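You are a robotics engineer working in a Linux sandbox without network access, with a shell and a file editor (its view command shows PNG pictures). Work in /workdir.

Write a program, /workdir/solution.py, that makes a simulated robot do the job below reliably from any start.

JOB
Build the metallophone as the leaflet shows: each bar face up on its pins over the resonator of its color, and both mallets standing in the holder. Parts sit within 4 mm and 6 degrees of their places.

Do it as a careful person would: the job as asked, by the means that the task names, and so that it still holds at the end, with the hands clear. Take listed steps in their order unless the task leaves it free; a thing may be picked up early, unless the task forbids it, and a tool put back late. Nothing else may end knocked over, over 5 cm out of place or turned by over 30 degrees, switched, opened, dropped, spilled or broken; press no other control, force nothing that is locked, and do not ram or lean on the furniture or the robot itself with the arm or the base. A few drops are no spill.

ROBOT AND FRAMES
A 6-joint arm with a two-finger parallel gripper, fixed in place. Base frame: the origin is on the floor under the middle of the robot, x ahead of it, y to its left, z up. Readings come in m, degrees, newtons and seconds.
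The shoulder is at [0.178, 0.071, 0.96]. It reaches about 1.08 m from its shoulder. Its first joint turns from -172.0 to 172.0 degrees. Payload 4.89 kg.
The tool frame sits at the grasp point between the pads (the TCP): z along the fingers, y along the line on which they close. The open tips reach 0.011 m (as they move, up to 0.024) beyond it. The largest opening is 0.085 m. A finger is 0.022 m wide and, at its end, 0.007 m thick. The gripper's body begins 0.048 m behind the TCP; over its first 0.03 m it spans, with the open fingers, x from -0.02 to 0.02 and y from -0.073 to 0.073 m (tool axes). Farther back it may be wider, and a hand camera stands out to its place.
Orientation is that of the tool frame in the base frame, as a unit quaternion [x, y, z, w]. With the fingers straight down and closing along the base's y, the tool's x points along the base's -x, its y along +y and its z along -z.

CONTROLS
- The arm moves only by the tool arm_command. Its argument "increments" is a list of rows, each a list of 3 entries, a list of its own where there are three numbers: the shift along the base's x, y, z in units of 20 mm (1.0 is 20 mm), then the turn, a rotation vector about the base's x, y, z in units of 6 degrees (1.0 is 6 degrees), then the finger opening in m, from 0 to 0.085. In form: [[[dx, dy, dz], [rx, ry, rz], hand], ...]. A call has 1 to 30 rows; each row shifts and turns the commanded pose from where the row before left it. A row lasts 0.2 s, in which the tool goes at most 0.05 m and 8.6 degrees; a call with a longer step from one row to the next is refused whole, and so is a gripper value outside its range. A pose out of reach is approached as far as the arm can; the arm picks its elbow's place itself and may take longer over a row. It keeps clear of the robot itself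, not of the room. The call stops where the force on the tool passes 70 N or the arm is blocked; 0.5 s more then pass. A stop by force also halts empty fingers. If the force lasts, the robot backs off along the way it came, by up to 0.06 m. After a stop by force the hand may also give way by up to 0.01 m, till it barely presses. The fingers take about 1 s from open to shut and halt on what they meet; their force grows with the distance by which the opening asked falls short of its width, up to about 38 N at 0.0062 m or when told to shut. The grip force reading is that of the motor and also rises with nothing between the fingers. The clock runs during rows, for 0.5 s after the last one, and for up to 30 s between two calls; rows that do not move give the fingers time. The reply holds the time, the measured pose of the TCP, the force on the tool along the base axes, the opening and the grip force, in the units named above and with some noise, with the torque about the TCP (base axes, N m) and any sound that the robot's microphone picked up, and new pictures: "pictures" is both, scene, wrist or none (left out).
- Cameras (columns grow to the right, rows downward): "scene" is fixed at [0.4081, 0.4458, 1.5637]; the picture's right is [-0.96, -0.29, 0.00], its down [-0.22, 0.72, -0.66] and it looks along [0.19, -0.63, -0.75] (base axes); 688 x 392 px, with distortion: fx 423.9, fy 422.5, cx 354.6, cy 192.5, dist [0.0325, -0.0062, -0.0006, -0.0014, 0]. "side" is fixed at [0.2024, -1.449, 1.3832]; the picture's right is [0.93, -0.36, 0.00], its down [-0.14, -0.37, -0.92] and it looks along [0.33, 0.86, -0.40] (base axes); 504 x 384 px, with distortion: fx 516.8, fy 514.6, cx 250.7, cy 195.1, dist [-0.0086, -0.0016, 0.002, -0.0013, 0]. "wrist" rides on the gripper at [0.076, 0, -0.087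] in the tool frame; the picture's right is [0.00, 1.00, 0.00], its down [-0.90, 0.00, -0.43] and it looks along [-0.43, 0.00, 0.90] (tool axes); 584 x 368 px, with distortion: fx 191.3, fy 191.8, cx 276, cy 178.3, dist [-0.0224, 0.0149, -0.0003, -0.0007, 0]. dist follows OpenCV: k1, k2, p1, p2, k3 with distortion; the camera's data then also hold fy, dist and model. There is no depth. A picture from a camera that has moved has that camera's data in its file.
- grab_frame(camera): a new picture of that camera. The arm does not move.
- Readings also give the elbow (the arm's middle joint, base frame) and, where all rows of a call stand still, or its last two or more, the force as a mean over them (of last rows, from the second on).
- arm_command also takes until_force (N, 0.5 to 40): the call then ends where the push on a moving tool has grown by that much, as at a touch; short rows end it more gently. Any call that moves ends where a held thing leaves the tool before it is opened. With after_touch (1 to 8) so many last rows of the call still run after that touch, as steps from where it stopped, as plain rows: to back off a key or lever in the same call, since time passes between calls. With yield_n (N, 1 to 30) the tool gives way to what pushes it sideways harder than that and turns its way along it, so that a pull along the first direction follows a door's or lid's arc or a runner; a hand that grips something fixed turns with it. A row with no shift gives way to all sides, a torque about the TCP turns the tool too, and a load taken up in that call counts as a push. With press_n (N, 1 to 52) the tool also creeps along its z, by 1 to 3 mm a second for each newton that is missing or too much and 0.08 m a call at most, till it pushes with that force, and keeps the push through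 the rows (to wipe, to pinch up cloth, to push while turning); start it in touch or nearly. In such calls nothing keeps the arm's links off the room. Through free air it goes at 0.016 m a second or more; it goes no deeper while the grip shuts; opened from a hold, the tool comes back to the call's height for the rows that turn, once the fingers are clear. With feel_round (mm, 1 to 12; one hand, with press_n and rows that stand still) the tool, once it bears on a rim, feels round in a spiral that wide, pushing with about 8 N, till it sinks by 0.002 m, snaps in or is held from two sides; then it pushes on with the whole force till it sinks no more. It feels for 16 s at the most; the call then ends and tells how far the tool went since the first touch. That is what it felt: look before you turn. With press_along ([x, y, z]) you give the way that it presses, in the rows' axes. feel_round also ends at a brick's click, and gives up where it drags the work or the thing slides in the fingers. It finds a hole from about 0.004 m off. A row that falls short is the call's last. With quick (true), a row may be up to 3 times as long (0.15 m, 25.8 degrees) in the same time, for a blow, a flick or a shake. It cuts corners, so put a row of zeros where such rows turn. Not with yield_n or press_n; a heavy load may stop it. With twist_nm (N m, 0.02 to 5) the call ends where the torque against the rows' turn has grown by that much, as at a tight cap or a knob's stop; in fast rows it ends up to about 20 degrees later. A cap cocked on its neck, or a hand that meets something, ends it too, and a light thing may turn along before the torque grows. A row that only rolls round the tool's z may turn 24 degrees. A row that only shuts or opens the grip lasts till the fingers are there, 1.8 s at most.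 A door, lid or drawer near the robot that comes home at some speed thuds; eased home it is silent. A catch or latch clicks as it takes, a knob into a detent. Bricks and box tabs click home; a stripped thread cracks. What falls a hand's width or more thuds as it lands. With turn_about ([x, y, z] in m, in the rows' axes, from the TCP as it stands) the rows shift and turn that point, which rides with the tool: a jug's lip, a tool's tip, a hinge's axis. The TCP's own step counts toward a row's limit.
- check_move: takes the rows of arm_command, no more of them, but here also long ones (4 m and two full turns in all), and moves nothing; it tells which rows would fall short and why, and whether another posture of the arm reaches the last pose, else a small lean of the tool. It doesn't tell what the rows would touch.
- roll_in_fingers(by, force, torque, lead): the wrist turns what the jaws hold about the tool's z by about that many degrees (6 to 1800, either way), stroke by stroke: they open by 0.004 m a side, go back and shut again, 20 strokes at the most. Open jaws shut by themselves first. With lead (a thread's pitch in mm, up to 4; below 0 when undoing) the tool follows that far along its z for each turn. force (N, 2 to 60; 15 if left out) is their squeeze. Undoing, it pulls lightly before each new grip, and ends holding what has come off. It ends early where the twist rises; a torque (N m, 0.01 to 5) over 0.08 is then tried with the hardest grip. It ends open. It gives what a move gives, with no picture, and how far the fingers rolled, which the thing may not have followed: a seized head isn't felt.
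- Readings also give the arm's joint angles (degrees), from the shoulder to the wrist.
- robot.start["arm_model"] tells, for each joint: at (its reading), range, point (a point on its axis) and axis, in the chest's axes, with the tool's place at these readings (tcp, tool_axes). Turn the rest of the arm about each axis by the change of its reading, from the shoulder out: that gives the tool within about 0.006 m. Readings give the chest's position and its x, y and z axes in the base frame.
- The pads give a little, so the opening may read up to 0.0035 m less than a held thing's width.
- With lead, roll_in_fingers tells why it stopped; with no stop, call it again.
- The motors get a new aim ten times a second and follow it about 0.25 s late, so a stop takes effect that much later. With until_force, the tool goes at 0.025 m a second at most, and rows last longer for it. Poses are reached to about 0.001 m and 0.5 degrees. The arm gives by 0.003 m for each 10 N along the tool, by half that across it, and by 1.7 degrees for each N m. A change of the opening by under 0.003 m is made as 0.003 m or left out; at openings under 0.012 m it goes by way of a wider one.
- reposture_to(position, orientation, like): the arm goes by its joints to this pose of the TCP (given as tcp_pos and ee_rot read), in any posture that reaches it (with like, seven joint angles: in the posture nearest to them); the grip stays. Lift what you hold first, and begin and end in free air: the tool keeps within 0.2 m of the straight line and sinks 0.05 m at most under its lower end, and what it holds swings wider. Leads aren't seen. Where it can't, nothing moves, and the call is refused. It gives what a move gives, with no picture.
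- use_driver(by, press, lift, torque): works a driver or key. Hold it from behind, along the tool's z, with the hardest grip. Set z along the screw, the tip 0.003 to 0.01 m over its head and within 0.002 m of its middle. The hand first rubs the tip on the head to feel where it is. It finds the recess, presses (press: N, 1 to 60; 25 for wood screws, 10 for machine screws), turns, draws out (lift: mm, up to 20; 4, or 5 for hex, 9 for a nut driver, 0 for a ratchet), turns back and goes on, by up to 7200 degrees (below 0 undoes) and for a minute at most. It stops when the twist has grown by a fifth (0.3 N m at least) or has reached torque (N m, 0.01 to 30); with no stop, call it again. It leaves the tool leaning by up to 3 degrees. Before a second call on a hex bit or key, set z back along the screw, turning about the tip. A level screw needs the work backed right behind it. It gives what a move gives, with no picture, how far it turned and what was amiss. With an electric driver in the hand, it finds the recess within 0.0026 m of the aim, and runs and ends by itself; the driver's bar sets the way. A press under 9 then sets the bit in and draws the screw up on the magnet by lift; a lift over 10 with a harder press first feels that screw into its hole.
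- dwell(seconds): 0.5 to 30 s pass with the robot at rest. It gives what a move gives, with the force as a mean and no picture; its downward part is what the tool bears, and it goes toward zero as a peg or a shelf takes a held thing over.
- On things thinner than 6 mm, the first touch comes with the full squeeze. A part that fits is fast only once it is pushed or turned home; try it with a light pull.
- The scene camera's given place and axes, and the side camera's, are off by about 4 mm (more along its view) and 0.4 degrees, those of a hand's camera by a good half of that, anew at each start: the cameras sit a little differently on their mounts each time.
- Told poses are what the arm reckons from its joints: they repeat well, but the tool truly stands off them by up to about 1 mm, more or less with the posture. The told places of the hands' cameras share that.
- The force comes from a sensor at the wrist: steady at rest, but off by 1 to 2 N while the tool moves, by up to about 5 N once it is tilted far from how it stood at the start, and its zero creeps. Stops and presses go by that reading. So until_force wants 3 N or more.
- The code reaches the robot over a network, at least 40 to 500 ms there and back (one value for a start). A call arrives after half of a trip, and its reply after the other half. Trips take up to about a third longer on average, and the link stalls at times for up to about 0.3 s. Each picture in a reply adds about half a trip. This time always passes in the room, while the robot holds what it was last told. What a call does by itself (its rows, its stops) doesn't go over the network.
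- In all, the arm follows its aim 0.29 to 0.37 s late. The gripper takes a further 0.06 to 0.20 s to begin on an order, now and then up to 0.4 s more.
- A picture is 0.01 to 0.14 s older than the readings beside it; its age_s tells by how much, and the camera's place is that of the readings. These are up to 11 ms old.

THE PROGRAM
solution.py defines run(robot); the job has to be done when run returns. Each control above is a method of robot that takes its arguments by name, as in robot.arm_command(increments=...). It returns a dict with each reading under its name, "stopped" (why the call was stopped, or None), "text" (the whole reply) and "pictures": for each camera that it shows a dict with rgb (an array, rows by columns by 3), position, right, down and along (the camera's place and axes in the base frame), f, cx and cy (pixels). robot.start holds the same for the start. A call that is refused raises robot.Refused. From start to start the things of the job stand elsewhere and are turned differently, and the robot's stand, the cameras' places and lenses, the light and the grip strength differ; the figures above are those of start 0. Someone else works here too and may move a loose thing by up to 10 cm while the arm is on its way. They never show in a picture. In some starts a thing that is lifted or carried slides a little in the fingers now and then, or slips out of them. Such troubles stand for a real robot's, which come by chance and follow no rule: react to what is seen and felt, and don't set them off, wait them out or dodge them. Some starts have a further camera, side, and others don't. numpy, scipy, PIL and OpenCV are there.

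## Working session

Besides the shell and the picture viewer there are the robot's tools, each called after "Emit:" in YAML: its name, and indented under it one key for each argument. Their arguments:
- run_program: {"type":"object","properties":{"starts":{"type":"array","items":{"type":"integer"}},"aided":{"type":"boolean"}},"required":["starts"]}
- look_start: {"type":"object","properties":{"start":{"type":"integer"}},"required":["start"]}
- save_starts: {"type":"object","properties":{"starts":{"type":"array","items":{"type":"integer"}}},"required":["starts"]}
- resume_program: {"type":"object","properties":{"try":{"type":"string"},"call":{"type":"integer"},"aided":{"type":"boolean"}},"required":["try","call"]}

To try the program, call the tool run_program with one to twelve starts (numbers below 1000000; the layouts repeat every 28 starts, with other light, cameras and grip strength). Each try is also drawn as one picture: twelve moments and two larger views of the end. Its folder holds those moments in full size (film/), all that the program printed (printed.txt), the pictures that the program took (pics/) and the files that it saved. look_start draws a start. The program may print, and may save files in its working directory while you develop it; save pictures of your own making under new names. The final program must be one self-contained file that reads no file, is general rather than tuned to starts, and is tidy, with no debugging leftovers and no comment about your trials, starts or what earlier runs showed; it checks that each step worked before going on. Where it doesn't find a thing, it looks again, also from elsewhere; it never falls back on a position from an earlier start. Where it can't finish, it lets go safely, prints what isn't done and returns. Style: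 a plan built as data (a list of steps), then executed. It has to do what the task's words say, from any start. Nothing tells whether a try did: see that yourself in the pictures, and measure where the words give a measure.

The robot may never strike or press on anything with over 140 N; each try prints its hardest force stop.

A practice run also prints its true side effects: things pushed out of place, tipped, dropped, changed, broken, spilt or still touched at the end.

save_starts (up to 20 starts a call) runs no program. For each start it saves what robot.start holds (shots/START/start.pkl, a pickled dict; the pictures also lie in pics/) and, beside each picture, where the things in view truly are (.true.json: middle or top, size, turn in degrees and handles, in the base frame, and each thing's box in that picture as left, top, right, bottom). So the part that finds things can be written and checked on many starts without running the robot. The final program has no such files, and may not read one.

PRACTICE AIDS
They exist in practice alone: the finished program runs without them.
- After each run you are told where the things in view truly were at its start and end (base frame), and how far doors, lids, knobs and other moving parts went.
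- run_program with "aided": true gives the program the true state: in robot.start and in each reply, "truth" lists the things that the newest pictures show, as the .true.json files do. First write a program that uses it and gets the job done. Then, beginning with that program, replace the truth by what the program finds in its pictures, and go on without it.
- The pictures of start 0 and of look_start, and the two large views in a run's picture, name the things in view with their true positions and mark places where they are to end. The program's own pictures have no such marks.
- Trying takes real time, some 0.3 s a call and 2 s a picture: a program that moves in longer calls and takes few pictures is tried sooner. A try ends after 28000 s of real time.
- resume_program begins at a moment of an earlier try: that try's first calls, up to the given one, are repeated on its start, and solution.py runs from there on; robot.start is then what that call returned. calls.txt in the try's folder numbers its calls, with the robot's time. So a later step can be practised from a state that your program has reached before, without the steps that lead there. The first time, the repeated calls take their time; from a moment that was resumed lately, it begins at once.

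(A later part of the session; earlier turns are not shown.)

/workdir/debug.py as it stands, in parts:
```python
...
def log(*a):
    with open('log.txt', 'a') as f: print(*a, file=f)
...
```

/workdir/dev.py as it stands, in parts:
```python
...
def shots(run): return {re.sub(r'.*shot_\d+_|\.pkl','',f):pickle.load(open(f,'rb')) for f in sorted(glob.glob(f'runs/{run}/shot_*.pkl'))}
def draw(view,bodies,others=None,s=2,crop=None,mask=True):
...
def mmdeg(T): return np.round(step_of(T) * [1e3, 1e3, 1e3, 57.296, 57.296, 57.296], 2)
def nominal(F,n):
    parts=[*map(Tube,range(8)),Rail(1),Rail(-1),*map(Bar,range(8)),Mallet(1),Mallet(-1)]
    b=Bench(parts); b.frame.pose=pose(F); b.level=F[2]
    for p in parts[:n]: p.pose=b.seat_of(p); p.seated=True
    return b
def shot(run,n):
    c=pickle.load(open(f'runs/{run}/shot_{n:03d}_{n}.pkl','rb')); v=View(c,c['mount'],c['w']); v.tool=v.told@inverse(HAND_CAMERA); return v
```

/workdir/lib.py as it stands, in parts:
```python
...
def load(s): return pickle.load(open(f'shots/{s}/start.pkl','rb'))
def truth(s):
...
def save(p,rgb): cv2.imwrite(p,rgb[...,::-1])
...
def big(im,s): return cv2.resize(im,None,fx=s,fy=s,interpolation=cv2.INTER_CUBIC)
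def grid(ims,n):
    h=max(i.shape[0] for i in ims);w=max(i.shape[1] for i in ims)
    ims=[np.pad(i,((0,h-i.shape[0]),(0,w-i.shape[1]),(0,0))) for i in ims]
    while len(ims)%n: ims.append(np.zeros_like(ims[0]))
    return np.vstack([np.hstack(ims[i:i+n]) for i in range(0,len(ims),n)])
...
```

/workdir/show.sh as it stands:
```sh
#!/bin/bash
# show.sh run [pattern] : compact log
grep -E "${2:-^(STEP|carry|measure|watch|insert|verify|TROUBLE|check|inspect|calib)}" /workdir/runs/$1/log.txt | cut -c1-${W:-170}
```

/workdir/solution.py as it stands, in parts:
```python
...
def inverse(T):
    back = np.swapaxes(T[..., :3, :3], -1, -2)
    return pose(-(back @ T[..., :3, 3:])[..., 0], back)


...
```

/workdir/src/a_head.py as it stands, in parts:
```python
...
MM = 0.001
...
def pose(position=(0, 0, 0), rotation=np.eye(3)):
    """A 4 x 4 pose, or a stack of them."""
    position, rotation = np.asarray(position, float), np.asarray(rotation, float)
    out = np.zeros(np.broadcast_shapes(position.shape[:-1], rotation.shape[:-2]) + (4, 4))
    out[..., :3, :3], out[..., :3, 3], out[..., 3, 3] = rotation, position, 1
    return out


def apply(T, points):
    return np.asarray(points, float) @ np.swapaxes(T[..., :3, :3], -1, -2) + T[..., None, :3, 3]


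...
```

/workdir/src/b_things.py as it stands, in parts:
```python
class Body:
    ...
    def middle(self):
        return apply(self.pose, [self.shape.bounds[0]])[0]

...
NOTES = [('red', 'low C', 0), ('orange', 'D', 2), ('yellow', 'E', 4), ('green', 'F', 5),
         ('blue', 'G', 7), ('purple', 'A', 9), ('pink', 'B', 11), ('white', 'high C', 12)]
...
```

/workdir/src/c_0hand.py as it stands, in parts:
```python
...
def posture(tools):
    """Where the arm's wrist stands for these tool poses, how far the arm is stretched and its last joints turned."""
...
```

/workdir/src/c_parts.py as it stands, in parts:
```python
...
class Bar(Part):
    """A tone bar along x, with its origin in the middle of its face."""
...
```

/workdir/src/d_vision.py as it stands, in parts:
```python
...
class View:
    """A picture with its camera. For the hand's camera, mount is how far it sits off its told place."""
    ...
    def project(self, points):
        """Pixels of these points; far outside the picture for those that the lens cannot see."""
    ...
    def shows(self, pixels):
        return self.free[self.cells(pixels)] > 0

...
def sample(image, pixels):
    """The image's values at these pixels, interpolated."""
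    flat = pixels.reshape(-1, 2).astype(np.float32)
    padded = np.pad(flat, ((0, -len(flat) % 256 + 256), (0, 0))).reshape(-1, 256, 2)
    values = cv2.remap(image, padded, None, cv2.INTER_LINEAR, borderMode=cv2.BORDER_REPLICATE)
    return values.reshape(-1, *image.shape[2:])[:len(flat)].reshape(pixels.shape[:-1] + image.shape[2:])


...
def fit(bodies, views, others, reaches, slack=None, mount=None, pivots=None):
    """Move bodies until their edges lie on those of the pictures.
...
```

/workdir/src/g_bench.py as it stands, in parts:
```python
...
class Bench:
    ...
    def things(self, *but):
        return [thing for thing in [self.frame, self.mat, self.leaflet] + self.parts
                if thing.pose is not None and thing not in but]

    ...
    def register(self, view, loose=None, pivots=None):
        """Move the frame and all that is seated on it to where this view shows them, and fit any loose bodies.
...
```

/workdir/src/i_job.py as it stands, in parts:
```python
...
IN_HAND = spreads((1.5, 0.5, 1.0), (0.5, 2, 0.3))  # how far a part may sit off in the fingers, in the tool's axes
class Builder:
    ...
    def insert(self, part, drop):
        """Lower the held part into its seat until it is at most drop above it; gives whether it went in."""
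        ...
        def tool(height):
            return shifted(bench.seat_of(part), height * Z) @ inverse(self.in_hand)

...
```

```bash
cd /workdir && for s in 25 9 0; do echo == $s;  W=150 ./show.sh 013_start$s "^(STEP|measure|watch|register)" | sed -n '/green res/,/far pin/p' | grep -vE "STEP" | sed -e 's/watch \[\([0-9.]*\)[^]]*\]/watch \1/' | head -36; done
```

```text
== 25
measure green resonator [0.71 0.72] [ 0.14  0.43 -0.   -0.    0.    0.01]
register [-0.36  0.02 -0.01 -0.    0.04 -0.19] [  0.84 339.93]
watch 0.74 [ 0.02  0.06 -0.44  0.65  0.71 -0.  ] keys [[-0.32, 1.31, 71.91]]
register [ 0.07 -0.2  -0.13 -0.    0.03  0.01] [  0.82 329.49]
watch 0.76 [ 0.07  0.24  0.02  0.22 -0.07 -0.  ] keys [[-0.31, -0.07, 51.36]]
register [ 0.24 -0.38  0.04 -0.01 -0.02  0.  ] [  0.85 379.76]
measure blue resonator [0.74 0.75] [ 0.14  0.35 -0.01 -0.    0.   -0.  ]
register [-0.29  0.27  0.11 -0.01 -0.01  0.02] [  0.83 256.31]
watch 0.77 [-0.18  0.02 -0.95  0.5   1.25 -0.03] keys [[0.35, 0.66, 65.28]]
register [ 0.25  0.25  0.26  0.05 -0.06  0.06] [  0.83 242.64]
watch 0.78 [ 0.05  0.12 -0.08  0.15  0.17 -0.01] keys [[0.85, -0.04, 44.75]]
register [ 0.06 -0.08  0.3   0.07 -0.03 -0.08] [  0.87 325.88]
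measure purple resonator [0.72 0.74] [ 0.42  0.18  0.05 -0.   -0.    0.  ]
register [-0.36 -0.24 -0.14 -0.13  0.05  0.16] [  0.79 246.47]
watch 0.76 [-0.33  0.08 -0.51  0.02  1.53 -0.  ] keys [[-0.03, 1.1, 59.46]]
register [ 0.04  0.04 -0.09 -0.02  0.04 -0.07] [  0.76 238.18]
watch 0.78 [ 0.05  0.03 -0.12 -0.06  0.02  0.  ] keys [[0.26, 0.58, 38.48]]
register [ 0.22 -0.02 -0.14  0.01  0.03 -0.01] [  0.81 308.37]
measure pink resonator [0.72 0.74] [0.12 0.18 0.08 0.   0.   0.  ]
register [ 0.08  0.11 -0.4  -0.06  0.03 -0.1 ] [  0.8  247.86]
watch 0.71 [ 0.24  0.03 -0.51  0.12  0.96  0.  ] keys [[0.08, 0.97, 53.86]]
register [ 0.05  0.05 -0.75 -0.02  0.04 -0.09] [  0.76 231.71]
watch 0.74 [ 0.5   0.07 -0.88  0.14 -0.11 -0.  ] keys [[-0.14, 0.26, 34.02]]
register [ 0.16 -0.22 -0.32 -0.1   0.01  0.06] [  0.82 278.8 ]
measure white resonator [0.69 0.71] [ 0.25  0.45  0.14 -0.   -0.   -0.01]
register [-0.1   0.61 -0.12  0.02  0.01 -0.  ] [  0.82 245.54]
watch 0.76 [ 0.07  0.2  -1.12  0.08  0.59 -0.02] keys [[-0.48, 0.5, 52.06]]
register [ 0.08 -0.09  0.14  0.03 -0.04 -0.02] [  0.76 217.55]
watch 0.77 [ 0.62 -0.   -0.88  0.12  0.39 -0.02] keys [[0.12, 1.34, 31.39]]
register [-0.01 -0.17 -0.33 -0.02 -0.02  0.02] [  0.8  217.43]
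watch 0.77 [ 0.24  0.03 -0.64  0.03  1.05 -0.01] keys [[0.07, 0.79, 31.23]]
register [ 0.12  0.08  0.16  0.05 -0.    0.03] [  0.8  218.12]
watch 0.77 [ 0.33 -0.01 -0.16 -0.01 -0.87  0.  ] keys [[0.33, -0.44, 31.13]]
measure white resonator [0.76 0.77] [ 0.16 -0.11  0.12  0.   -0.   -0.  ]
register [-0.2  -0.23 -0.57 -0.02  0.02 -0.1 ] [  0.82 240.21]
watch 0.73 [ 0.58  0.02 -0.98  0.1   0.89  0.  ] keys [[0.47, 1.85, 52.53]]
== 9
measure green resonator [0.73 0.76] [-0.29  0.19  0.    0.    0.   -0.01]
register [0.02 0.22 0.07 0.09 0.03 0.04] [  0.86 346.08]
watch 0.75 [-0.1   0.23 -0.51 -0.42  0.83 -0.  ] keys [[0.85, 1.27, 71.34]]
register [-0.31 -0.1  -0.21  0.03  0.06 -0.01] [  0.85 323.68]
watch 0.75 [ 0.07 -0.03  0.03 -0.03 -0.01  0.  ] keys [[-0.52, 0.47, 51.26]]
register [ 0.24  0.08 -0.27  0.08  0.04  0.03] [  0.86 371.54]
measure blue resonator [0.74 0.75] [-0.13 -0.1   0.02 -0.   -0.   -0.  ]
register [ 0.04 -0.13 -0.14  0.03 -0.02 -0.08] [  0.87 280.43]
watch 0.75 [-0.55  0.04 -0.6   0.26  1.25 -0.01] keys [[-0.04, 0.75, 65.54]]
register [ 0.14  0.1  -0.16  0.   -0.04  0.03] [  0.86 271.94]
watch 0.77 [ 0.19  0.1  -0.34  0.04  0.15 -0.  ] keys [[-0.52, 0.6, 44.99]]
register [-0.04 -0.2  -0.04 -0.02 -0.04 -0.01] [  0.87 323.22]
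measure purple resonator [0.7  0.71] [-0.25 -0.2  -0.03 -0.   -0.    0.09]
register [ 0.08  0.08 -0.32 -0.01  0.03 -0.07] [  0.86 255.19]
watch 0.76 [-0.15 -0.02 -0.84 -0.37  1.36  0.02] keys [[-0.75, 1.16, 59.82]]
register [-0.1   0.12 -0.32 -0.08  0.01  0.02] [  0.85 248.72]
watch 0.8 [ 0.09  0.01 -0.19 -0.14  0.12  0.01] keys [[0.34, 0.22, 38.92]]
register [ 0.16 -0.25 -0.1  -0.03  0.03  0.01] [  0.85 307.49]
measure pink resonator [0.72 0.73] [ 0.04 -0.06  0.11 -0.   -0.    0.  ]
register [-0.33  0.16 -0.01  0.14  0.07  0.14] [  0.8  251.83]
watch 0.76 [-0.11  0.09 -0.79  0.12  1.45  0.  ] keys [[0.02, 1.22, 54.54]]
register [ 0.16  0.26 -0.09  0.2   0.08  0.  ] [  0.74 237.91]
watch 0.75 [ 0.3   0.08 -0.49  0.07 -0.08 -0.  ] keys [[-0.26, 0.04, 33.94]]
register [-0.18 -0.34 -0.13  0.07  0.06 -0.01] [  0.83 278.  ]
measure white resonator [0.73 0.75] [ 0.18  0.02  0.08  0.   -0.   -0.  ]
register [ 0.3   0.09  0.21  0.13  0.03 -0.15] [  0.8  247.35]
watch 0.73 [-0.19  0.06 -1.28  0.05  1.76  0.  ] keys [[0.19, 1.77, 52.36]]
register [ 0.1   0.07 -0.17  0.16  0.   -0.07] [  0.76 230.42]
watch 0.77 [ 0.5   0.13 -0.62 -0.   -0.35 -0.  ] keys [[0.22, 0.94, 31.92]]
register [-0.03 -0.29  0.4   0.1   0.    0.04] [  0.81 266.84]
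== 0
measure green resonator [0.74 0.75] [ 0.17  0.11 -0.04  0.   -0.   -0.02]
register [ 0.29 -0.18  1.03 -0.05  0.03  0.02] [  0.8  337.14]
watch 0.78 [-0.62  0.1   0.01  0.64  1.1  -0.  ] keys [[-0.47, 0.32, 70.32]]
register [ 0.1  -0.02  0.79 -0.01  0.01 -0.04] [  0.81 326.49]
watch 0.81 [ 0.15  0.18 -0.19  0.17 -0.27 -0.  ] keys [[0.02, -0.36, 52.32]]
register [-0.14  0.02  0.47  0.04  0.01  0.02] [  0.82 373.83]
measure blue resonator [0.74 0.76] [ 0.1   0.13 -0.1  -0.    0.    0.92]
register [0.02 0.02 0.75 0.1  0.01 0.05] [  0.8  251.48]
watch 0.81 [ 0.06  0.17 -0.91  0.25  1.06 -0.02] keys [[0.03, 2.19, 65.28]]
register [ 0.24 -0.17  0.75  0.06 -0.01 -0.01] [  0.8  249.42]
watch 0.76 [-0.04  0.03  0.19  0.05 -0.15 -0.  ] keys [[0.52, 0.19, 44.43]]
register [-0.04  0.38  0.51  0.13 -0.01 -0.04] [  0.81 316.39]
measure purple resonator [0.71 0.73] [ 0.19  0.28 -0.18 -0.   -0.   -2.95]
register [ 0.06 -0.63  0.4  -0.01 -0.   -0.05] [  0.81 208.5 ]
watch 0.77 [-0.2   0.1  -1.25 -0.01  1.26 -0.  ] keys [[0.56, 1.19, 59.73]]
register [ 0.01  0.02  0.54 -0.14  0.01 -0.04] [  0.8  203.79]
watch 0.79 [ 0.23  0.03 -0.38 -0.01  0.04  0.  ] keys [[0.92, 0.37, 38.62]]
register [-0.16  0.16  0.41  0.09  0.02 -0.01] [  0.8  202.04]
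watch 0.79 [ 0.11  0.01 -0.06  0.04  0.05 -0.01] keys [[0.32, -0.31, 38.65]]
register [-0.07 -0.33  0.34 -0.1   0.02  0.01] [  0.81 201.93]
watch 0.78 [ 0.05  0.02 -0.11  0.08 -0.08 -0.01] keys [[0.71, -0.61, 38.41]]
register [ 0.27 -0.37  0.09 -0.18  0.01  0.1 ] [  0.84 290.09]
measure pink resonator [0.75 0.77] [ 0.36  0.05  0.08  0.   -0.   -0.  ]
register [ 0.01  0.22  0.41 -0.04  0.   -0.04] [  0.81 248.88]
watch 0.79 [-0.12  0.12 -0.8  -0.05  1.73 -0.  ] keys [[0.36, 1.74, 54.35]]
register [-0.02 -0.03  0.52  0.01  0.01  0.02] [  0.76 233.86]
watch 0.79 [ 0.36 -0.09 -0.45 -0.17 -0.36  0.  ] keys [[0.25, 0.28, 33.99]]
register [-0.09 -0.04  0.67 -0.01 -0.01 -0.01] [  0.82 275.44]
measure white resonator [0.57] [-0.12  0.71 -0.85  1.23 -1.   -0.  ]
register [-0.64 -0.49 -0.51 -0.16  0.06  0.07] [  0.61 448.77]
watch 0.54 [ 2.    0.05 -0.32 -0.09  1.8   0.07] keys [[-1.21, -1.71, 49.7]]
register [ 0.5   0.54 -0.    0.07 -0.22  0.05] [  0.71 236.67]
watch 0.66 [ 0.25  0.   -0.28 -0.1  -0.88  0.11] keys [[-1.38, -0.01, 30.31]]
register [-0.01  0.12 -0.23 -0.05  0.01 -0.1 ] [  0.68 229.36]
watch 0.67 [ 0.23 -0.   -0.5  -0.09 -1.36  0.1 ] keys [[0.44, 0.33, 31.34]]
register [-0.16 -0.37 -0.02 -0.06 -0.07 -0.01] [  0.71 226.41]
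```

```bash
cd /workdir && export OMP_NUM_THREADS=1 && sed -n '/fit the pink/,/fit the far pin/p' runs/013_start25/log.txt | grep -E "pic[0-9]|^(watch|insert|measure|verify|TROU|carry)" | cut -c1-130 | head -32
```

```text
carry pink resonator 0.32 17 18 False 0.005 [  0.     0.    13.57   0.   180.     0.  ]
   c123 t=345.6 n=1 p=[ 717.1 -498.9  854.3] f=[0.4, 0.0, 0.6] w=46.0 g=0.2 {'pictures': 'wrist'}   pic42
measure pink resonator [0.72 0.74] [0.12 0.18 0.08 0.   0.   0.  ]
   c127 t=356.4 n=1 p=[ 798.7 -302.4  903. ] f=[-0.2, 0.0, -0.4] w=31.6 g=31.9 {'pictures': 'wrist'}   pic43
watch [0.71 0.62 0.61 0.58 0.6  0.61] [ 0.24  0.03 -0.51  0.12  0.96  0.  ] keys [[0.08, 0.97, 53.86]]
   c129 t=360.4 n=1 p=[ 798.9 -302.2  882.4] f=[0.1, 0.3, -0.2] w=31.6 g=32.0 {'pictures': 'wrist'}   pic44
watch [0.74 0.65 0.61 0.53 0.62 0.63] [ 0.5   0.07 -0.88  0.14 -0.11 -0.  ] keys [[-0.14, 0.26, 34.02]]
insert 25.5 28 5.0 [-0.1  1.7  0. ] [[-0.2, 1.8, 25.5]] [0.3, 2.1, 0.0] [ 0.  1. -0.]
insert 6.0 28 5.0 [-0.  -0.3  0. ] [[-0.2, 2.1, 6.0]] [0.2, -0.6, 0.4] [ 0.  1. -0.]
   c134 t=372.6 n=1 p=[ 798.8 -299.3  903.6] f=[0.2, 0.5, -0.3] w=40.4 g=0.1 {'pictures': 'wrist'}   pic45
verify pink resonator 0.73 0.6 [-0.04  0.69 -0.34 -0.32  0.03 -0.  ] True
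carry white resonator 1.13 21 18 False 0.005 [ -6.35   0.    11.45   0.   160.     0.  ]
   c136 t=378.0 n=1 p=[ 768.2 -615.9  845.8] f=[0.2, 0.3, 0.2] w=46.4 g=0.1 {'pictures': 'wrist'}   pic46
measure white resonator [0.69 0.71] [ 0.25  0.45  0.14 -0.   -0.   -0.01]
   c140 t=388.7 n=1 p=[ 798.2 -334.8  900.1] f=[0.2, 0.5, -0.9] w=31.6 g=31.4 {'pictures': 'wrist'}   pic47
watch [0.76 0.67 0.61 0.67 0.56 0.61] [ 0.07  0.2  -1.12  0.08  0.59 -0.02] keys [[-0.48, 0.5, 52.06]]
   c142 t=392.6 n=1 p=[ 798.8 -334.8  878.6] f=[0.1, 0.8, -0.4] w=31.6 g=31.8 {'pictures': 'wrist'}   pic48
watch [0.77 0.64 0.68 0.65 0.64 0.66] [ 0.62 -0.   -0.88  0.12  0.39 -0.02] keys [[0.12, 1.34, 31.39]]
insert 26.0 26 5.0 [0.5 0.2 0. ] [[0.7, 0.3, 26.0]] [0.5, 1.9, -0.4] [ 0.   0.9 -0.4]
   c146 t=400.3 n=1 p=[ 798.6 -336.8  878.1] f=[0.4, 0.5, -0.4] w=31.6 g=31.4 {'pictures': 'wrist'}   pic49
watch [0.77 0.72 0.66 0.66 0.67 0.63] [ 0.24  0.03 -0.64  0.03  1.05 -0.01] keys [[0.07, 0.79, 31.23]]
insert 27.6 26 5.0 [-0.4  0.7  0. ] [[-0.3, 0.5, 27.6]] [1.0, 1.6, 0.3] [ 0.   0.9 -0.4]
   c150 t=407.7 n=1 p=[ 798.8 -336.5  877.5] f=[0.4, 0.3, -0.2] w=31.6 g=32.1 {'pictures': 'wrist'}   pic50
watch [0.77 0.68 0.66 0.65 0.66 0.66] [ 0.33 -0.01 -0.16 -0.01 -0.87  0.  ] keys [[0.33, -0.44, 31.13]]
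insert 27.2 26 5.0 [ 0.5 -0.   0. ] [[0.5, -0.0, 27.2]] [0.4, 0.8, 1.0] [ 0.   0.9 -0.4]
TROUBLE white resonator it does not go into its place
   c158 t=431.1 n=1 p=[ 620.  -348.7  915.2] f=[-0.2, 0.5, -0.6] w=84.8 g=0.1 {'pictures': 'wrist'}   pic51
   c160 t=435.5 n=1 p=[ 583.2 -338.7  913. ] f=[0.2, -0.1, 0.5] w=84.8 g=0.0 {'pictures': 'wrist'}   pic52
   c162 t=440.2 n=1 p=[ 617.5 -326.1  914.1] f=[-0.5, -0.1, 0.5] w=84.8 g=0.1 {'pictures': 'wrist'}   pic53
verify white resonator 0.34 1.5 [ 0.81 -0.78  0.79 -0.21  2.41  0.  ] False
carry white resonator 0.31 17 18 False 0.005 [  0.     0.    13.57   0.   180.     0.  ]
   c164 t=451.1 n=1 p=[ 612.7 -364.8  851.8] f=[-0.4, 0.1, 0.8] w=46.0 g=0.1 {'pictures': 'wrist'}   pic54
```

```bash
cd /workdir && export OMP_NUM_THREADS=1 && cat > v/r2.py <<'E'
import sys; sys.path.insert(0,'.')
from dev import *
run='013_start25'
ims=[]
for n,k,gi in ((44,6,12),(48,7,16)):
    v=shot(run,n); b=nominal(np.array([.799,-.202,.749]),k); p=b.parts[k]
    ih=inverse(p.grips[gi].tools[0]); p.pose=v.tool@ih
    b.register(v)
    im0=draw(v,b.built+[p],s=4,crop=(190,130,370,290),mask=False)
    for i in range(3): fit({p:IN_HAND},[v],b.things(),(3,2,1.5),pivots={p:inverse(ih)})
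    print(mmdeg(inverse(v.tool)@p.pose@inverse(ih)))
    ims+=[im0,draw(v,b.built+[p],s=4,crop=(190,130,370,290),mask=False)]
save('v/a.png',grid(ims,2))
E
python v/r2.py
```

```text
[ 0.66  0.01 -1.75  0.14  1.16 -0.  ]
[-0.28  0.16 -0.95  0.24  0.67 -0.04]
```

View /workdir/v/a.png

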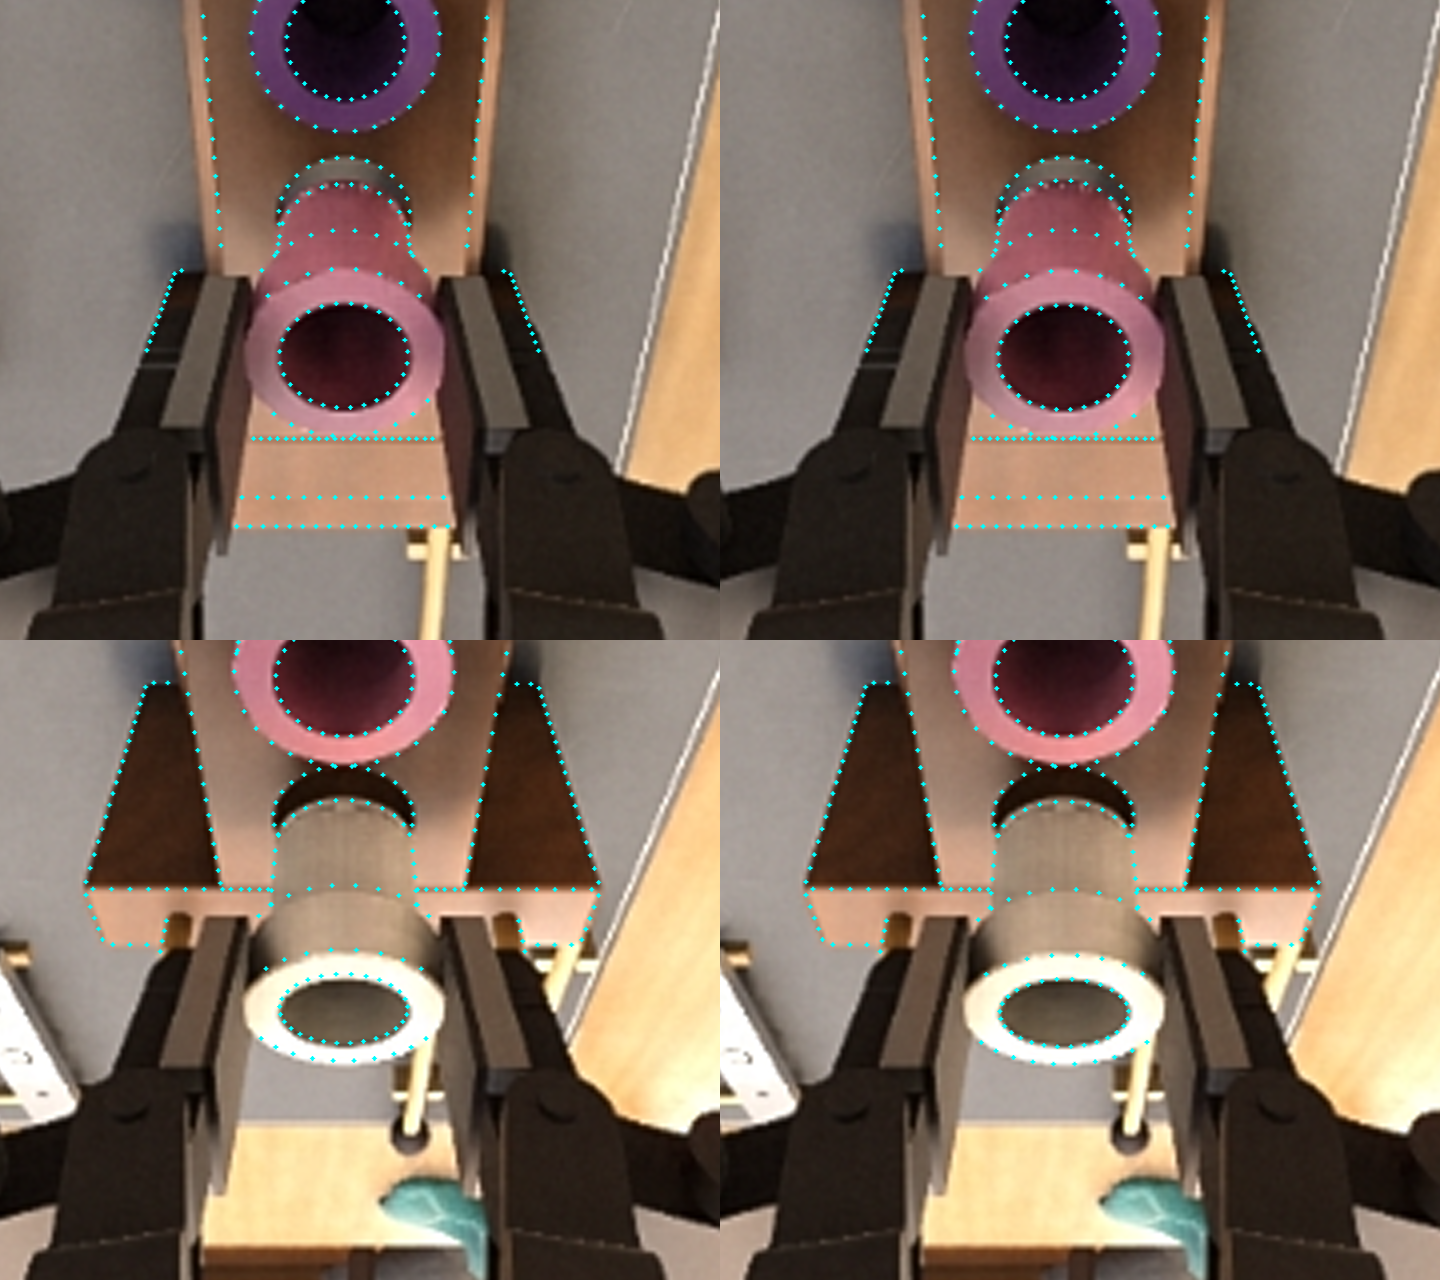

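```bash
cd /workdir && sed -n '/fit the yellow/,/fit the green/p' runs/013_start25/log.txt | grep -v "^   off" | cut -c1-175 | head -34; sed -n '/fit the far pin/,$p' runs/013_start25/log.txt | grep -E "^(STEP|carry|TROU|insert|verify|measure)" | cut -c1-130 | head -24
```

```text
STEP fit the yellow resonator
carry yellow resonator 4.85 19 4 False 0.0085 [-14.35   0.     2.28   0.   120.     0.  ]
   c49 t=159.8 n=15 p=[ 941.3 -368.1  853.3] f=[0.3, 0.0, 0.4] w=46.4 g=0.0    
   c50 t=161.1 n=1 p=[ 941.4 -368.1  852.9] f=[0.4, 0.1, 0.1] w=46.4 g=0.0 {'pictures': 'wrist'}   pic21
measure yellow resonator [0.74] [-0.28  1.05 -0.17  4.25  0.93 -0.  ]
   c51 t=165.2 n=13 p=[ 949.4 -368.   805.9] f=[0.0, -0.1, 0.5] w=46.4 g=0.0 {'until_force': 5.0}   
TROUBLE yellow resonator the fingers met something on their way to it
   c52 t=167.2 n=2 p=[ 949.4 -368.1  805.9] f=[-0.1, -0.3, 0.2] w=54.4 g=0.0    
   c53 t=168.5 n=1 p=[ 945.2 -368.7  834.2] f=[-0.3, -0.3, -0.4] w=54.4 g=0.0    
   c54 t=170.0 n=12 p=[ 943.7 -367.4  863.5] f=[-0.1, 0.1, -0.5] w=85.2 g=0.1    
TROUBLE yellow resonator the arm stopped on its way (it fell short)
   c55 t=171.5 n=2 p=[ 943.7 -367.5  863.5] f=[-0.4, -0.2, -0.5] w=85.2 g=0.0    
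   c56 t=172.8 n=1 p=[ 938.2 -367.3  892.8] f=[0.0, -0.1, -0.4] w=85.2 g=0.1    
   c57 t=175.7 n=9 p=[ 920.4 -367.7  914.3] f=[0.2, 0.0, -0.6] w=85.2 g=0.1    
   c58 t=177.1 n=1 p=[ 920.5 -367.6  914.4] f=[0.3, -0.3, -0.5] w=85.2 g=0.0 {'pictures': 'wrist'}   pic22
   c59 t=180.2 n=9 p=[ 906.9 -366.9  913. ] f=[0.0, -0.2, 0.0] w=85.2 g=0.1    
   c60 t=181.5 n=1 p=[ 906.7 -366.9  912.6] f=[0.4, -0.1, 0.2] w=85.2 g=0.1 {'pictures': 'wrist'}   pic23
   c61 t=184.9 n=10 p=[ 895.1 -335.7  907.9] f=[0.0, -0.3, 0.2] w=85.2 g=0.0    
   c62 t=186.1 n=1 p=[ 894.9 -335.8  907.6] f=[0.1, -0.5, 0.0] w=85.2 g=0.1 {'pictures': 'wrist'}   pic24
verify yellow resonator 0.0 0.0 [0. 0. 0. 0. 0. 0.] False
find yellow resonator 0.76 [ 139.7 -167.6   21. ] 48.1
carry yellow resonator 5.08 17 2 False 0.012 [-14.79   0.     0.9    0.   115.     0.  ]
   c63 t=192.1 n=12 p=[ 938.  -367.7  850.1] f=[0.0, -0.2, 0.2] w=46.4 g=0.0    
   c64 t=193.4 n=1 p=[ 938.  -367.8  850.1] f=[-0.3, 0.0, 0.3] w=46.4 g=0.0 {'pictures': 'wrist'}   pic25
measure yellow resonator [0.72] [ 0.2   1.12 -0.44  1.96 -0.99  0.  ]
   c65 t=197.1 n=12 p=[ 950.6 -369.7  802.9] f=[0.3, 0.2, 0.5] w=46.4 g=0.2 {'until_force': 5.0}   
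   c66 t=199.0 n=2 p=[ 950.5 -369.7  803. ] f=[0.3, -0.1, 0.6] w=31.6 g=31.5    
   c67 t=203.3 n=15 p=[ 784.4 -149.   911.9] f=[0.9, -1.1, 0.2] w=31.6 g=32.0    
   c68 t=204.6 n=1 p=[ 784.7 -149.3  911.6] f=[0.5, -0.7, 0.0] w=31.6 g=32.1 {'pictures': 'wrist'}   pic26
register [ 0.05  0.2  -0.19  0.    0.02  0.1 ] [  0.77 381.41]
watch [0.75 0.6  0.59 0.68 0.68 0.58] [ 0.58  0.05  0.65 -0.   -1.13 -0.01] keys [[0.44, 0.62, 73.75]]
   c69 t=207.1 n=4 p=[ 785.7 -150.4  891.7] f=[0.4, -0.6, 0.7] w=31.6 g=31.7 {'until_force': 5.0}   
   c70 t=208.4 n=1 p=[ 785.7 -150.4  891.8] f=[0.4, -0.5, 0.7] w=31.6 g=32.0 {'pictures': 'wrist'}   pic27
register [-0.13 -0.03  0.1   0.    0.15  0.07] [  0.78 372.34]
STEP fit the far pin rail
carry far pin rail 0.74 0 1 False 0.0015 [  0.     0.    27.45   0.   180.     0.  ]
measure far pin rail [0.89 0.93] [ 0.15  0.15  0.15 -0.01  0.   -0.03]
insert 2.1 12 1.5 [-0.3 -0.4  0. ] [[-0.9, -0.3, 2.5], [0.3, -0.4, 1.6]] [0.0, 0.2, -0.1] [ 0.1  1.  -0. ]
verify far pin rail 0.88 1.0 [ 0.15  0.19  0.47  0.18 -0.18 -0.14] True
STEP fit the near pin rail
carry near pin rail 6.96 1 0 True 0.0015 [ 20.03 -20.28  36.98 -94.15 -94.15 -49.01]
measure near pin rail [0.81 0.85] [-0.6   0.03 -0.22  0.   -0.   -0.01]
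carry near pin rail 0.47 0 1 False 0.0015 [  0.     0.    27.45   0.   180.     0.  ]
measure near pin rail [0.25 0.3 ] [-4.32  0.59 -0.08 -0.3   0.15 -1.33]
TROUBLE near pin rail it is not where it was
verify near pin rail 0.23 2.6 [-0.15 -1.3  -0.89  0.23 -0.06  0.37] False
carry near pin rail 0.75 0 1 False 0.0015 [  0.     0.    27.45   0.   180.     0.  ]
measure near pin rail [0.89 0.93] [ 0.7  -0.03  0.15 -0.    0.    0.  ]
insert 1.6 12 1.5 [0.1 0.2 0. ] [[-0.6, -0.0, 2.7], [0.7, 0.1, 0.5]] [0.0, 0.3, 0.5] [-0.1  1.   0. ]
verify near pin rail 0.88 1.2 [ 0.16  0.23  0.37 -0.05 -0.28 -0.12] True
STEP fit the low C bar
carry low C bar 0.61 0 0 False 0.0015 [  0.     0.    16.03   0.   180.     0.  ]
measure low C bar [0.88 0.92] [-0.49  0.06  0.45  0.   -0.   -0.  ]
insert 2.0 16 1.5 [ 0.  -0.1  0. ] [[0.1, 0.1, 2.3], [0.0, -0.3, 1.8]] [0.1, 0.5, -0.8] [-1. -0.  0.]
verify low C bar 0.83 0.5 [-0.2  -0.15 -0.15  0.01  0.05 -0.33] True
STEP fit the D bar
carry D bar 1.29 0 0 False 0.0015 [  0.     0.    16.03   0.   180.     0.  ]
measure D bar [0.87 0.91] [-0.02 -0.05 -0.14 -0.   -0.01 -0.09]
```

```bash
cd /workdir && export OMP_NUM_THREADS=1 && python - <<'E'
from dev import *
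for n in (21,22,25):
    v=shot('013_start25',n); T=v.tool; p=posture(T); print(n,T[:3,3],T[:3,2],T[:3,0],'span',p.span,'roll',p.roll,'lean',p.lean)
    if n==21:
        for q in ((949.4,-368,805.9),(943.7,-367.4,863.5),(938.2,-367.3,892.8)):
            p=posture(pose(np.array(q)/1e3,T[:3,:3])); print('   ',q,p.span,p.roll)
E
grep -n "" runs/013_start25/calls.txt | sed -n '50,56p' | cut -c1-260; sed -n '/fit the yellow/,/fit the green/p' runs/013_start25/log.txt | head -12 | cut -c1-150
```

```text
21 [ 0.9408 -0.3684  0.8529] [ 0.2396 -0.0148 -0.9708] [-0.9709  0.0009 -0.2397] span 0.7994985915839997 roll -31.607447678055532 lean 6.6707741743799716
    (949.4, -368, 805.9) 0.8023184308365653 -31.29530413758082
    (943.7, -367.4, 863.5) 0.803176439600659 -31.45483397250749
    (938.2, -367.3, 892.8) 0.8029298473028008 -31.636281107419297
22 [ 0.9206 -0.3673  0.9144] [ 0.2313 -0.2149 -0.9489] [-0.4559  0.8377 -0.3008] span 0.7739415190206516 roll 29.609841205531627 lean 3.938980732876317
25 [ 0.9377 -0.3678  0.8502] [ 0.2878 -0.0333 -0.9571] [-0.9574  0.0152 -0.2884] span 0.7836767982859211 roll -30.580313291862293 lean 7.326312947039241
50:50 161.1 s arm_command
51:51 165.2 s arm_command
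52:52 167.2 s arm_command
53:53 168.5 s arm_command
54:54 170.0 s arm_command
55:55 171.5 s arm_command
56:56 172.8 s arm_command
STEP fit the yellow resonator
carry yellow resonator 4.85 19 4 False 0.0085 [-14.35   0.     2.28   0.   120.     0.  ]
   c49 t=159.8 n=15 p=[ 941.3 -368.1  853.3] f=[0.3, 0.0, 0.4] w=46.4 g=0.0    
   off [-0.1  0.6  1.3] [ 0.07 -0.14  0.07]
   c50 t=161.1 n=1 p=[ 941.4 -368.1  852.9] f=[0.4, 0.1, 0.1] w=46.4 g=0.0 {'pictures': 'wrist'}   pic21
measure yellow resonator [0.74] [-0.28  1.05 -0.17  4.25  0.93 -0.  ]
   c51 t=165.2 n=13 p=[ 949.4 -368.   805.9] f=[0.0, -0.1, 0.5] w=46.4 g=0.0 {'until_force': 5.0}   
   off [-3.8  1.5  1.1] [-0.17 -0.8   0.02]
TROUBLE yellow resonator the fingers met something on their way to it
   c52 t=167.2 n=2 p=[ 949.4 -368.1  805.9] f=[-0.1, -0.3, 0.2] w=54.4 g=0.0    
   c53 t=168.5 n=1 p=[ 945.2 -368.7  834.2] f=[-0.3, -0.3, -0.4] w=54.4 g=0.0    
   off [ 1.1 -1.2 -1.2] [ 0. -0. -0.]
```

```bash
cd /workdir && export OMP_NUM_THREADS=1 && python - <<'E'
from dev import *
print({tuple(np.round(load(s).get('chest_position',load(s).get('chest position',[0])),3)) for s in range(34)}, list(load(0).keys()))
P,mount=pickle.load(open('v/fd_006_start19.pkl','rb'))
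g=Bar(4); g.pose=P['G bar']; h=Bar(7); h.pose=P['high C bar']; print(g.pose,h.pose,P['frame'][:3,3],sep='\n')
S_=shots('006_start19'); ims=[]
for k,c in S_.items():
    try: v=View(c,mount,.085)
    except Exception as e: continue
    u=v.project(g.middle[None])[0]
    if v.shows(u[None])[0] and 60<u[0]<520 and 40<u[1]<320 and np.linalg.norm(v.pose[:3,3]-g.middle)<.4:
        x0,y0=int(max(u[0]-70,0)),int(max(u[1]-50,0)); ims.append(big(v.rgb[y0:y0+100,x0:x0+140].astype(np.uint8),4))
print(len(ims)); save('v/a.png',grid(ims[:4],2))
for s in (1,19,21,2,6,7,8,9,26,0,27,22):
    print(s,[(t['name'],t['centre'],t.get('size')) for t in truth(s) if t['name'] in ('g tone bar',)+(('a tone bar',) if s in(0,27) else ())][-1])
E
```

```text
{(np.float64(-0.0), np.float64(-0.0), np.float64(0.96))} ['stopped', 'text', 'time_s', 'tcp_pos', 'ee_rot', 'ft_force', 'moment', 'gripper_width', 'grasp_force', 'joint angles', 'elbow', 'chest position', 'chest axes', 'pictures', 'arm_model']
[[ 0.0012 -0.7829 -0.6221  0.6142]
 [ 1.      0.0024 -0.001  -0.4724]
 [ 0.0023 -0.6221  0.7829  0.753 ]
 [ 0.      0.      0.      1.    ]]
[[ 0.0027  1.     -0.      0.7069]
 [-1.      0.0027  0.     -0.4486]
 [ 0.      0.      1.      0.764 ]
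 [ 0.      0.      0.      1.    ]]
[ 0.8503 -0.1003  0.7495]
1
1 ('g tone bar', [0.524, -0.661, 0.757], [0.163, 0.026, 0.008])
19 ('g tone bar', [0.616, -0.473, 0.751], [0.163, 0.026, 0.008])
21 ('g tone bar', [0.577, -0.434, 0.758], [0.163, 0.026, 0.008])
2 ('g tone bar', [0.579, -0.464, 0.758], [0.163, 0.026, 0.008])
6 ('g tone bar', [0.607, -0.539, 0.756], [0.163, 0.026, 0.008])
7 ('g tone bar', [0.638, -0.523, 0.759], [0.163, 0.026, 0.008])
8 ('g tone bar', [0.536, -0.604, 0.76], [0.163, 0.026, 0.008])
9 ('g tone bar', [0.666, -0.402, 0.759], [0.163, 0.026, 0.008])
26 ('g tone bar', [0.589, -0.598, 0.759], [0.163, 0.026, 0.008])
0 ('g tone bar', [0.55, -0.6, 0.76], [0.163, 0.026, 0.008])
27 ('g tone bar', [0.6, -0.45, 0.76], [0.163, 0.026, 0.008])
22 ('g tone bar', [0.586, -0.554, 0.76], [0.163, 0.026, 0.008])
```

View /workdir/v/a.png

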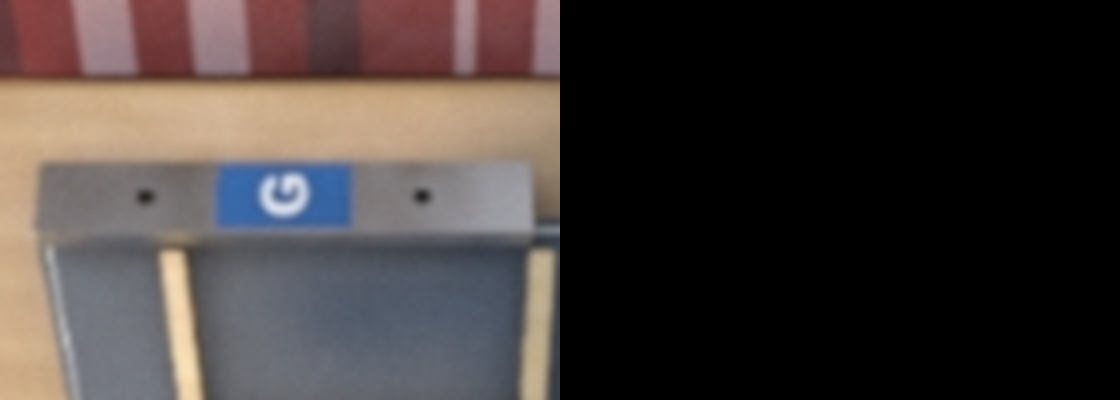

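```bash
cd /workdir && for s in 0 9 25; do sed -n '/fit the near pin/,/fit the low C/p' runs/013_start$s/log.txt | grep -E "^   (off|c)|^watch|^insert" | tail -14 | head -9 | sed -e 's/ f=.*//' -e 's/watch \[[^]]*\]/watch/' | cut -c1-130; echo; done; python - <<'E'
import re,glob,numpy as np
R=[]
for f in glob.glob('runs/013*/log.txt'):
    for l in open(f):
        m=re.match(r'   off \[(.*)\] \[(.*)\]',l)
        if m: R.append([float(x) for x in (m[1]+' '+m[2]).split()])
R=np.array(R); print(len(R),np.percentile(np.abs(R),[50,90,99],axis=0).round(2))
E
```

```text
   off [ 0.5  0.9 -0.2] [-0.21  0.1   0.09]
   c274 t=654.1 n=1 p=[ 705.1 -250.   889.3]
watch [-1.25  0.05 -1.16 -0.17  0.44  0.13] keys [[-0.08, -1.09, 36.93], [0.88, -0.53, 39.51]]
   c275 t=656.7 n=5 p=[ 704.2 -249.   868.6]
   off [-0.3  0.2  0.2] [-0.19  0.02  0.37]
   c276 t=657.7 n=1 p=[ 704.2 -249.1  868.6]
watch [-0.6  -0.   -0.65 -0.08 -0.42 -0.02] keys [[1.34, -1.1, 19.6], [-1.04, -0.24, 16.76]]
   c277 t=661.1 n=10 p=[ 704.2 -249.3  853.5]
   off [-0.1 -0.8  1.3] [ 0.05 -0.05  0.13]

   off [-0.5 -0.1  0. ] [-0.02 -0.21  0.19]
   c149 t=393.6 n=1 p=[ 804.  -102.9  888.7]
watch [-0.78  0.25 -0.61  0.03  0.37  0.09] keys [[-0.06, -0.95, 36.28], [-0.46, -0.98, 39.11]]
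   c150 t=396.4 n=5 p=[ 804.4 -101.7  868.6]
   off [-0.3 -0.2  0.7] [ 0.4  -0.23  0.06]
   c151 t=397.5 n=1 p=[ 804.3 -101.7  868.6]
watch [-0.38  0.02 -0.46 -0.02 -0.34 -0.03] keys [[0.16, -0.33, 17.79], [-0.21, -0.35, 18.3]]
   c152 t=401.4 n=10 p=[ 805.2 -101.4  851.6]
   off [ 0.4  0.  -0.3] [ 0.32 -0.16 -0.02]

   off [ 0.4  0.7 -0.4] [ 0.4   0.15 -0.13]
   c211 t=572.8 n=1 p=[ 753.  -201.8  888.9]
watch [-0.17  0.18 -0.88  0.08  0.13  0.09] keys [[-0.03, 0.37, 36.56], [1.07, 0.43, 38.92]]
   c212 t=575.7 n=5 p=[ 752.9 -202.8  868.1]
   off [ 0.3 -0.9 -0.1] [ 0.44  0.1  -0.3 ]
   c213 t=576.9 n=1 p=[ 752.8 -202.7  868. ]
watch [ 0.09  0.01 -0.53  0.04 -0.45  0.01] keys [[-0.58, -0.59, 17.78], [0.71, -0.51, 17.22]]
   c214 t=580.8 n=10 p=[ 752.8 -201.6  852.2]
   off [0.1 0.2 0.1] [ 0.11  0.09 -0.22]

590 [[0.3  0.3  0.3  0.12 0.11 0.12]
 [0.8  0.8  0.9  0.32 0.29 0.28]
 [1.31 1.41 1.41 0.45 0.47 0.37]]
```

```bash
cd /workdir && export OMP_NUM_THREADS=1 && cat > v/r3.py <<'E'
import sys; sys.path.insert(0,'.')
from dev import *
P,mount=pickle.load(open('v/fd_007_start9.pkl','rb'))
V=[View(c,mount,.085) for k,c in shots('007_start9').items()]
ims=[];g=[]
for i in range(8):
    b=Bar(i); b.pose=P[b.name]
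    spots=np.array(list(product(np.linspace(13,-13,53),np.linspace(13,-13,53),[0]))).reshape(53,53,3)*MM
    pts=apply(b.pose,spots)
    v=min([v for v in V if v.shows(v.project(pts)).all()],key=lambda v:np.linalg.norm(v.pose[:3,3]-b.middle))
    ims.append(big(sample(v.rgb,v.project(pts)).astype(np.uint8),3))
    gl=np.zeros((90,90),np.uint8); cv2.putText(gl,NOTES[i][1][-1],(10,75),cv2.FONT_HERSHEY_SIMPLEX,2.5,255,10)
    x,y,w,h=cv2.boundingRect(gl); gl=np.pad(cv2.resize(gl[y:y+h,x:x+w],(29,31),interpolation=cv2.INTER_AREA),((11,11),(12,12)))
    g.append(big(np.dstack([gl]*3),3))
save('v/a.png',grid(ims+g,8))
E
python v/r3.py
```

```text
(no output)
```

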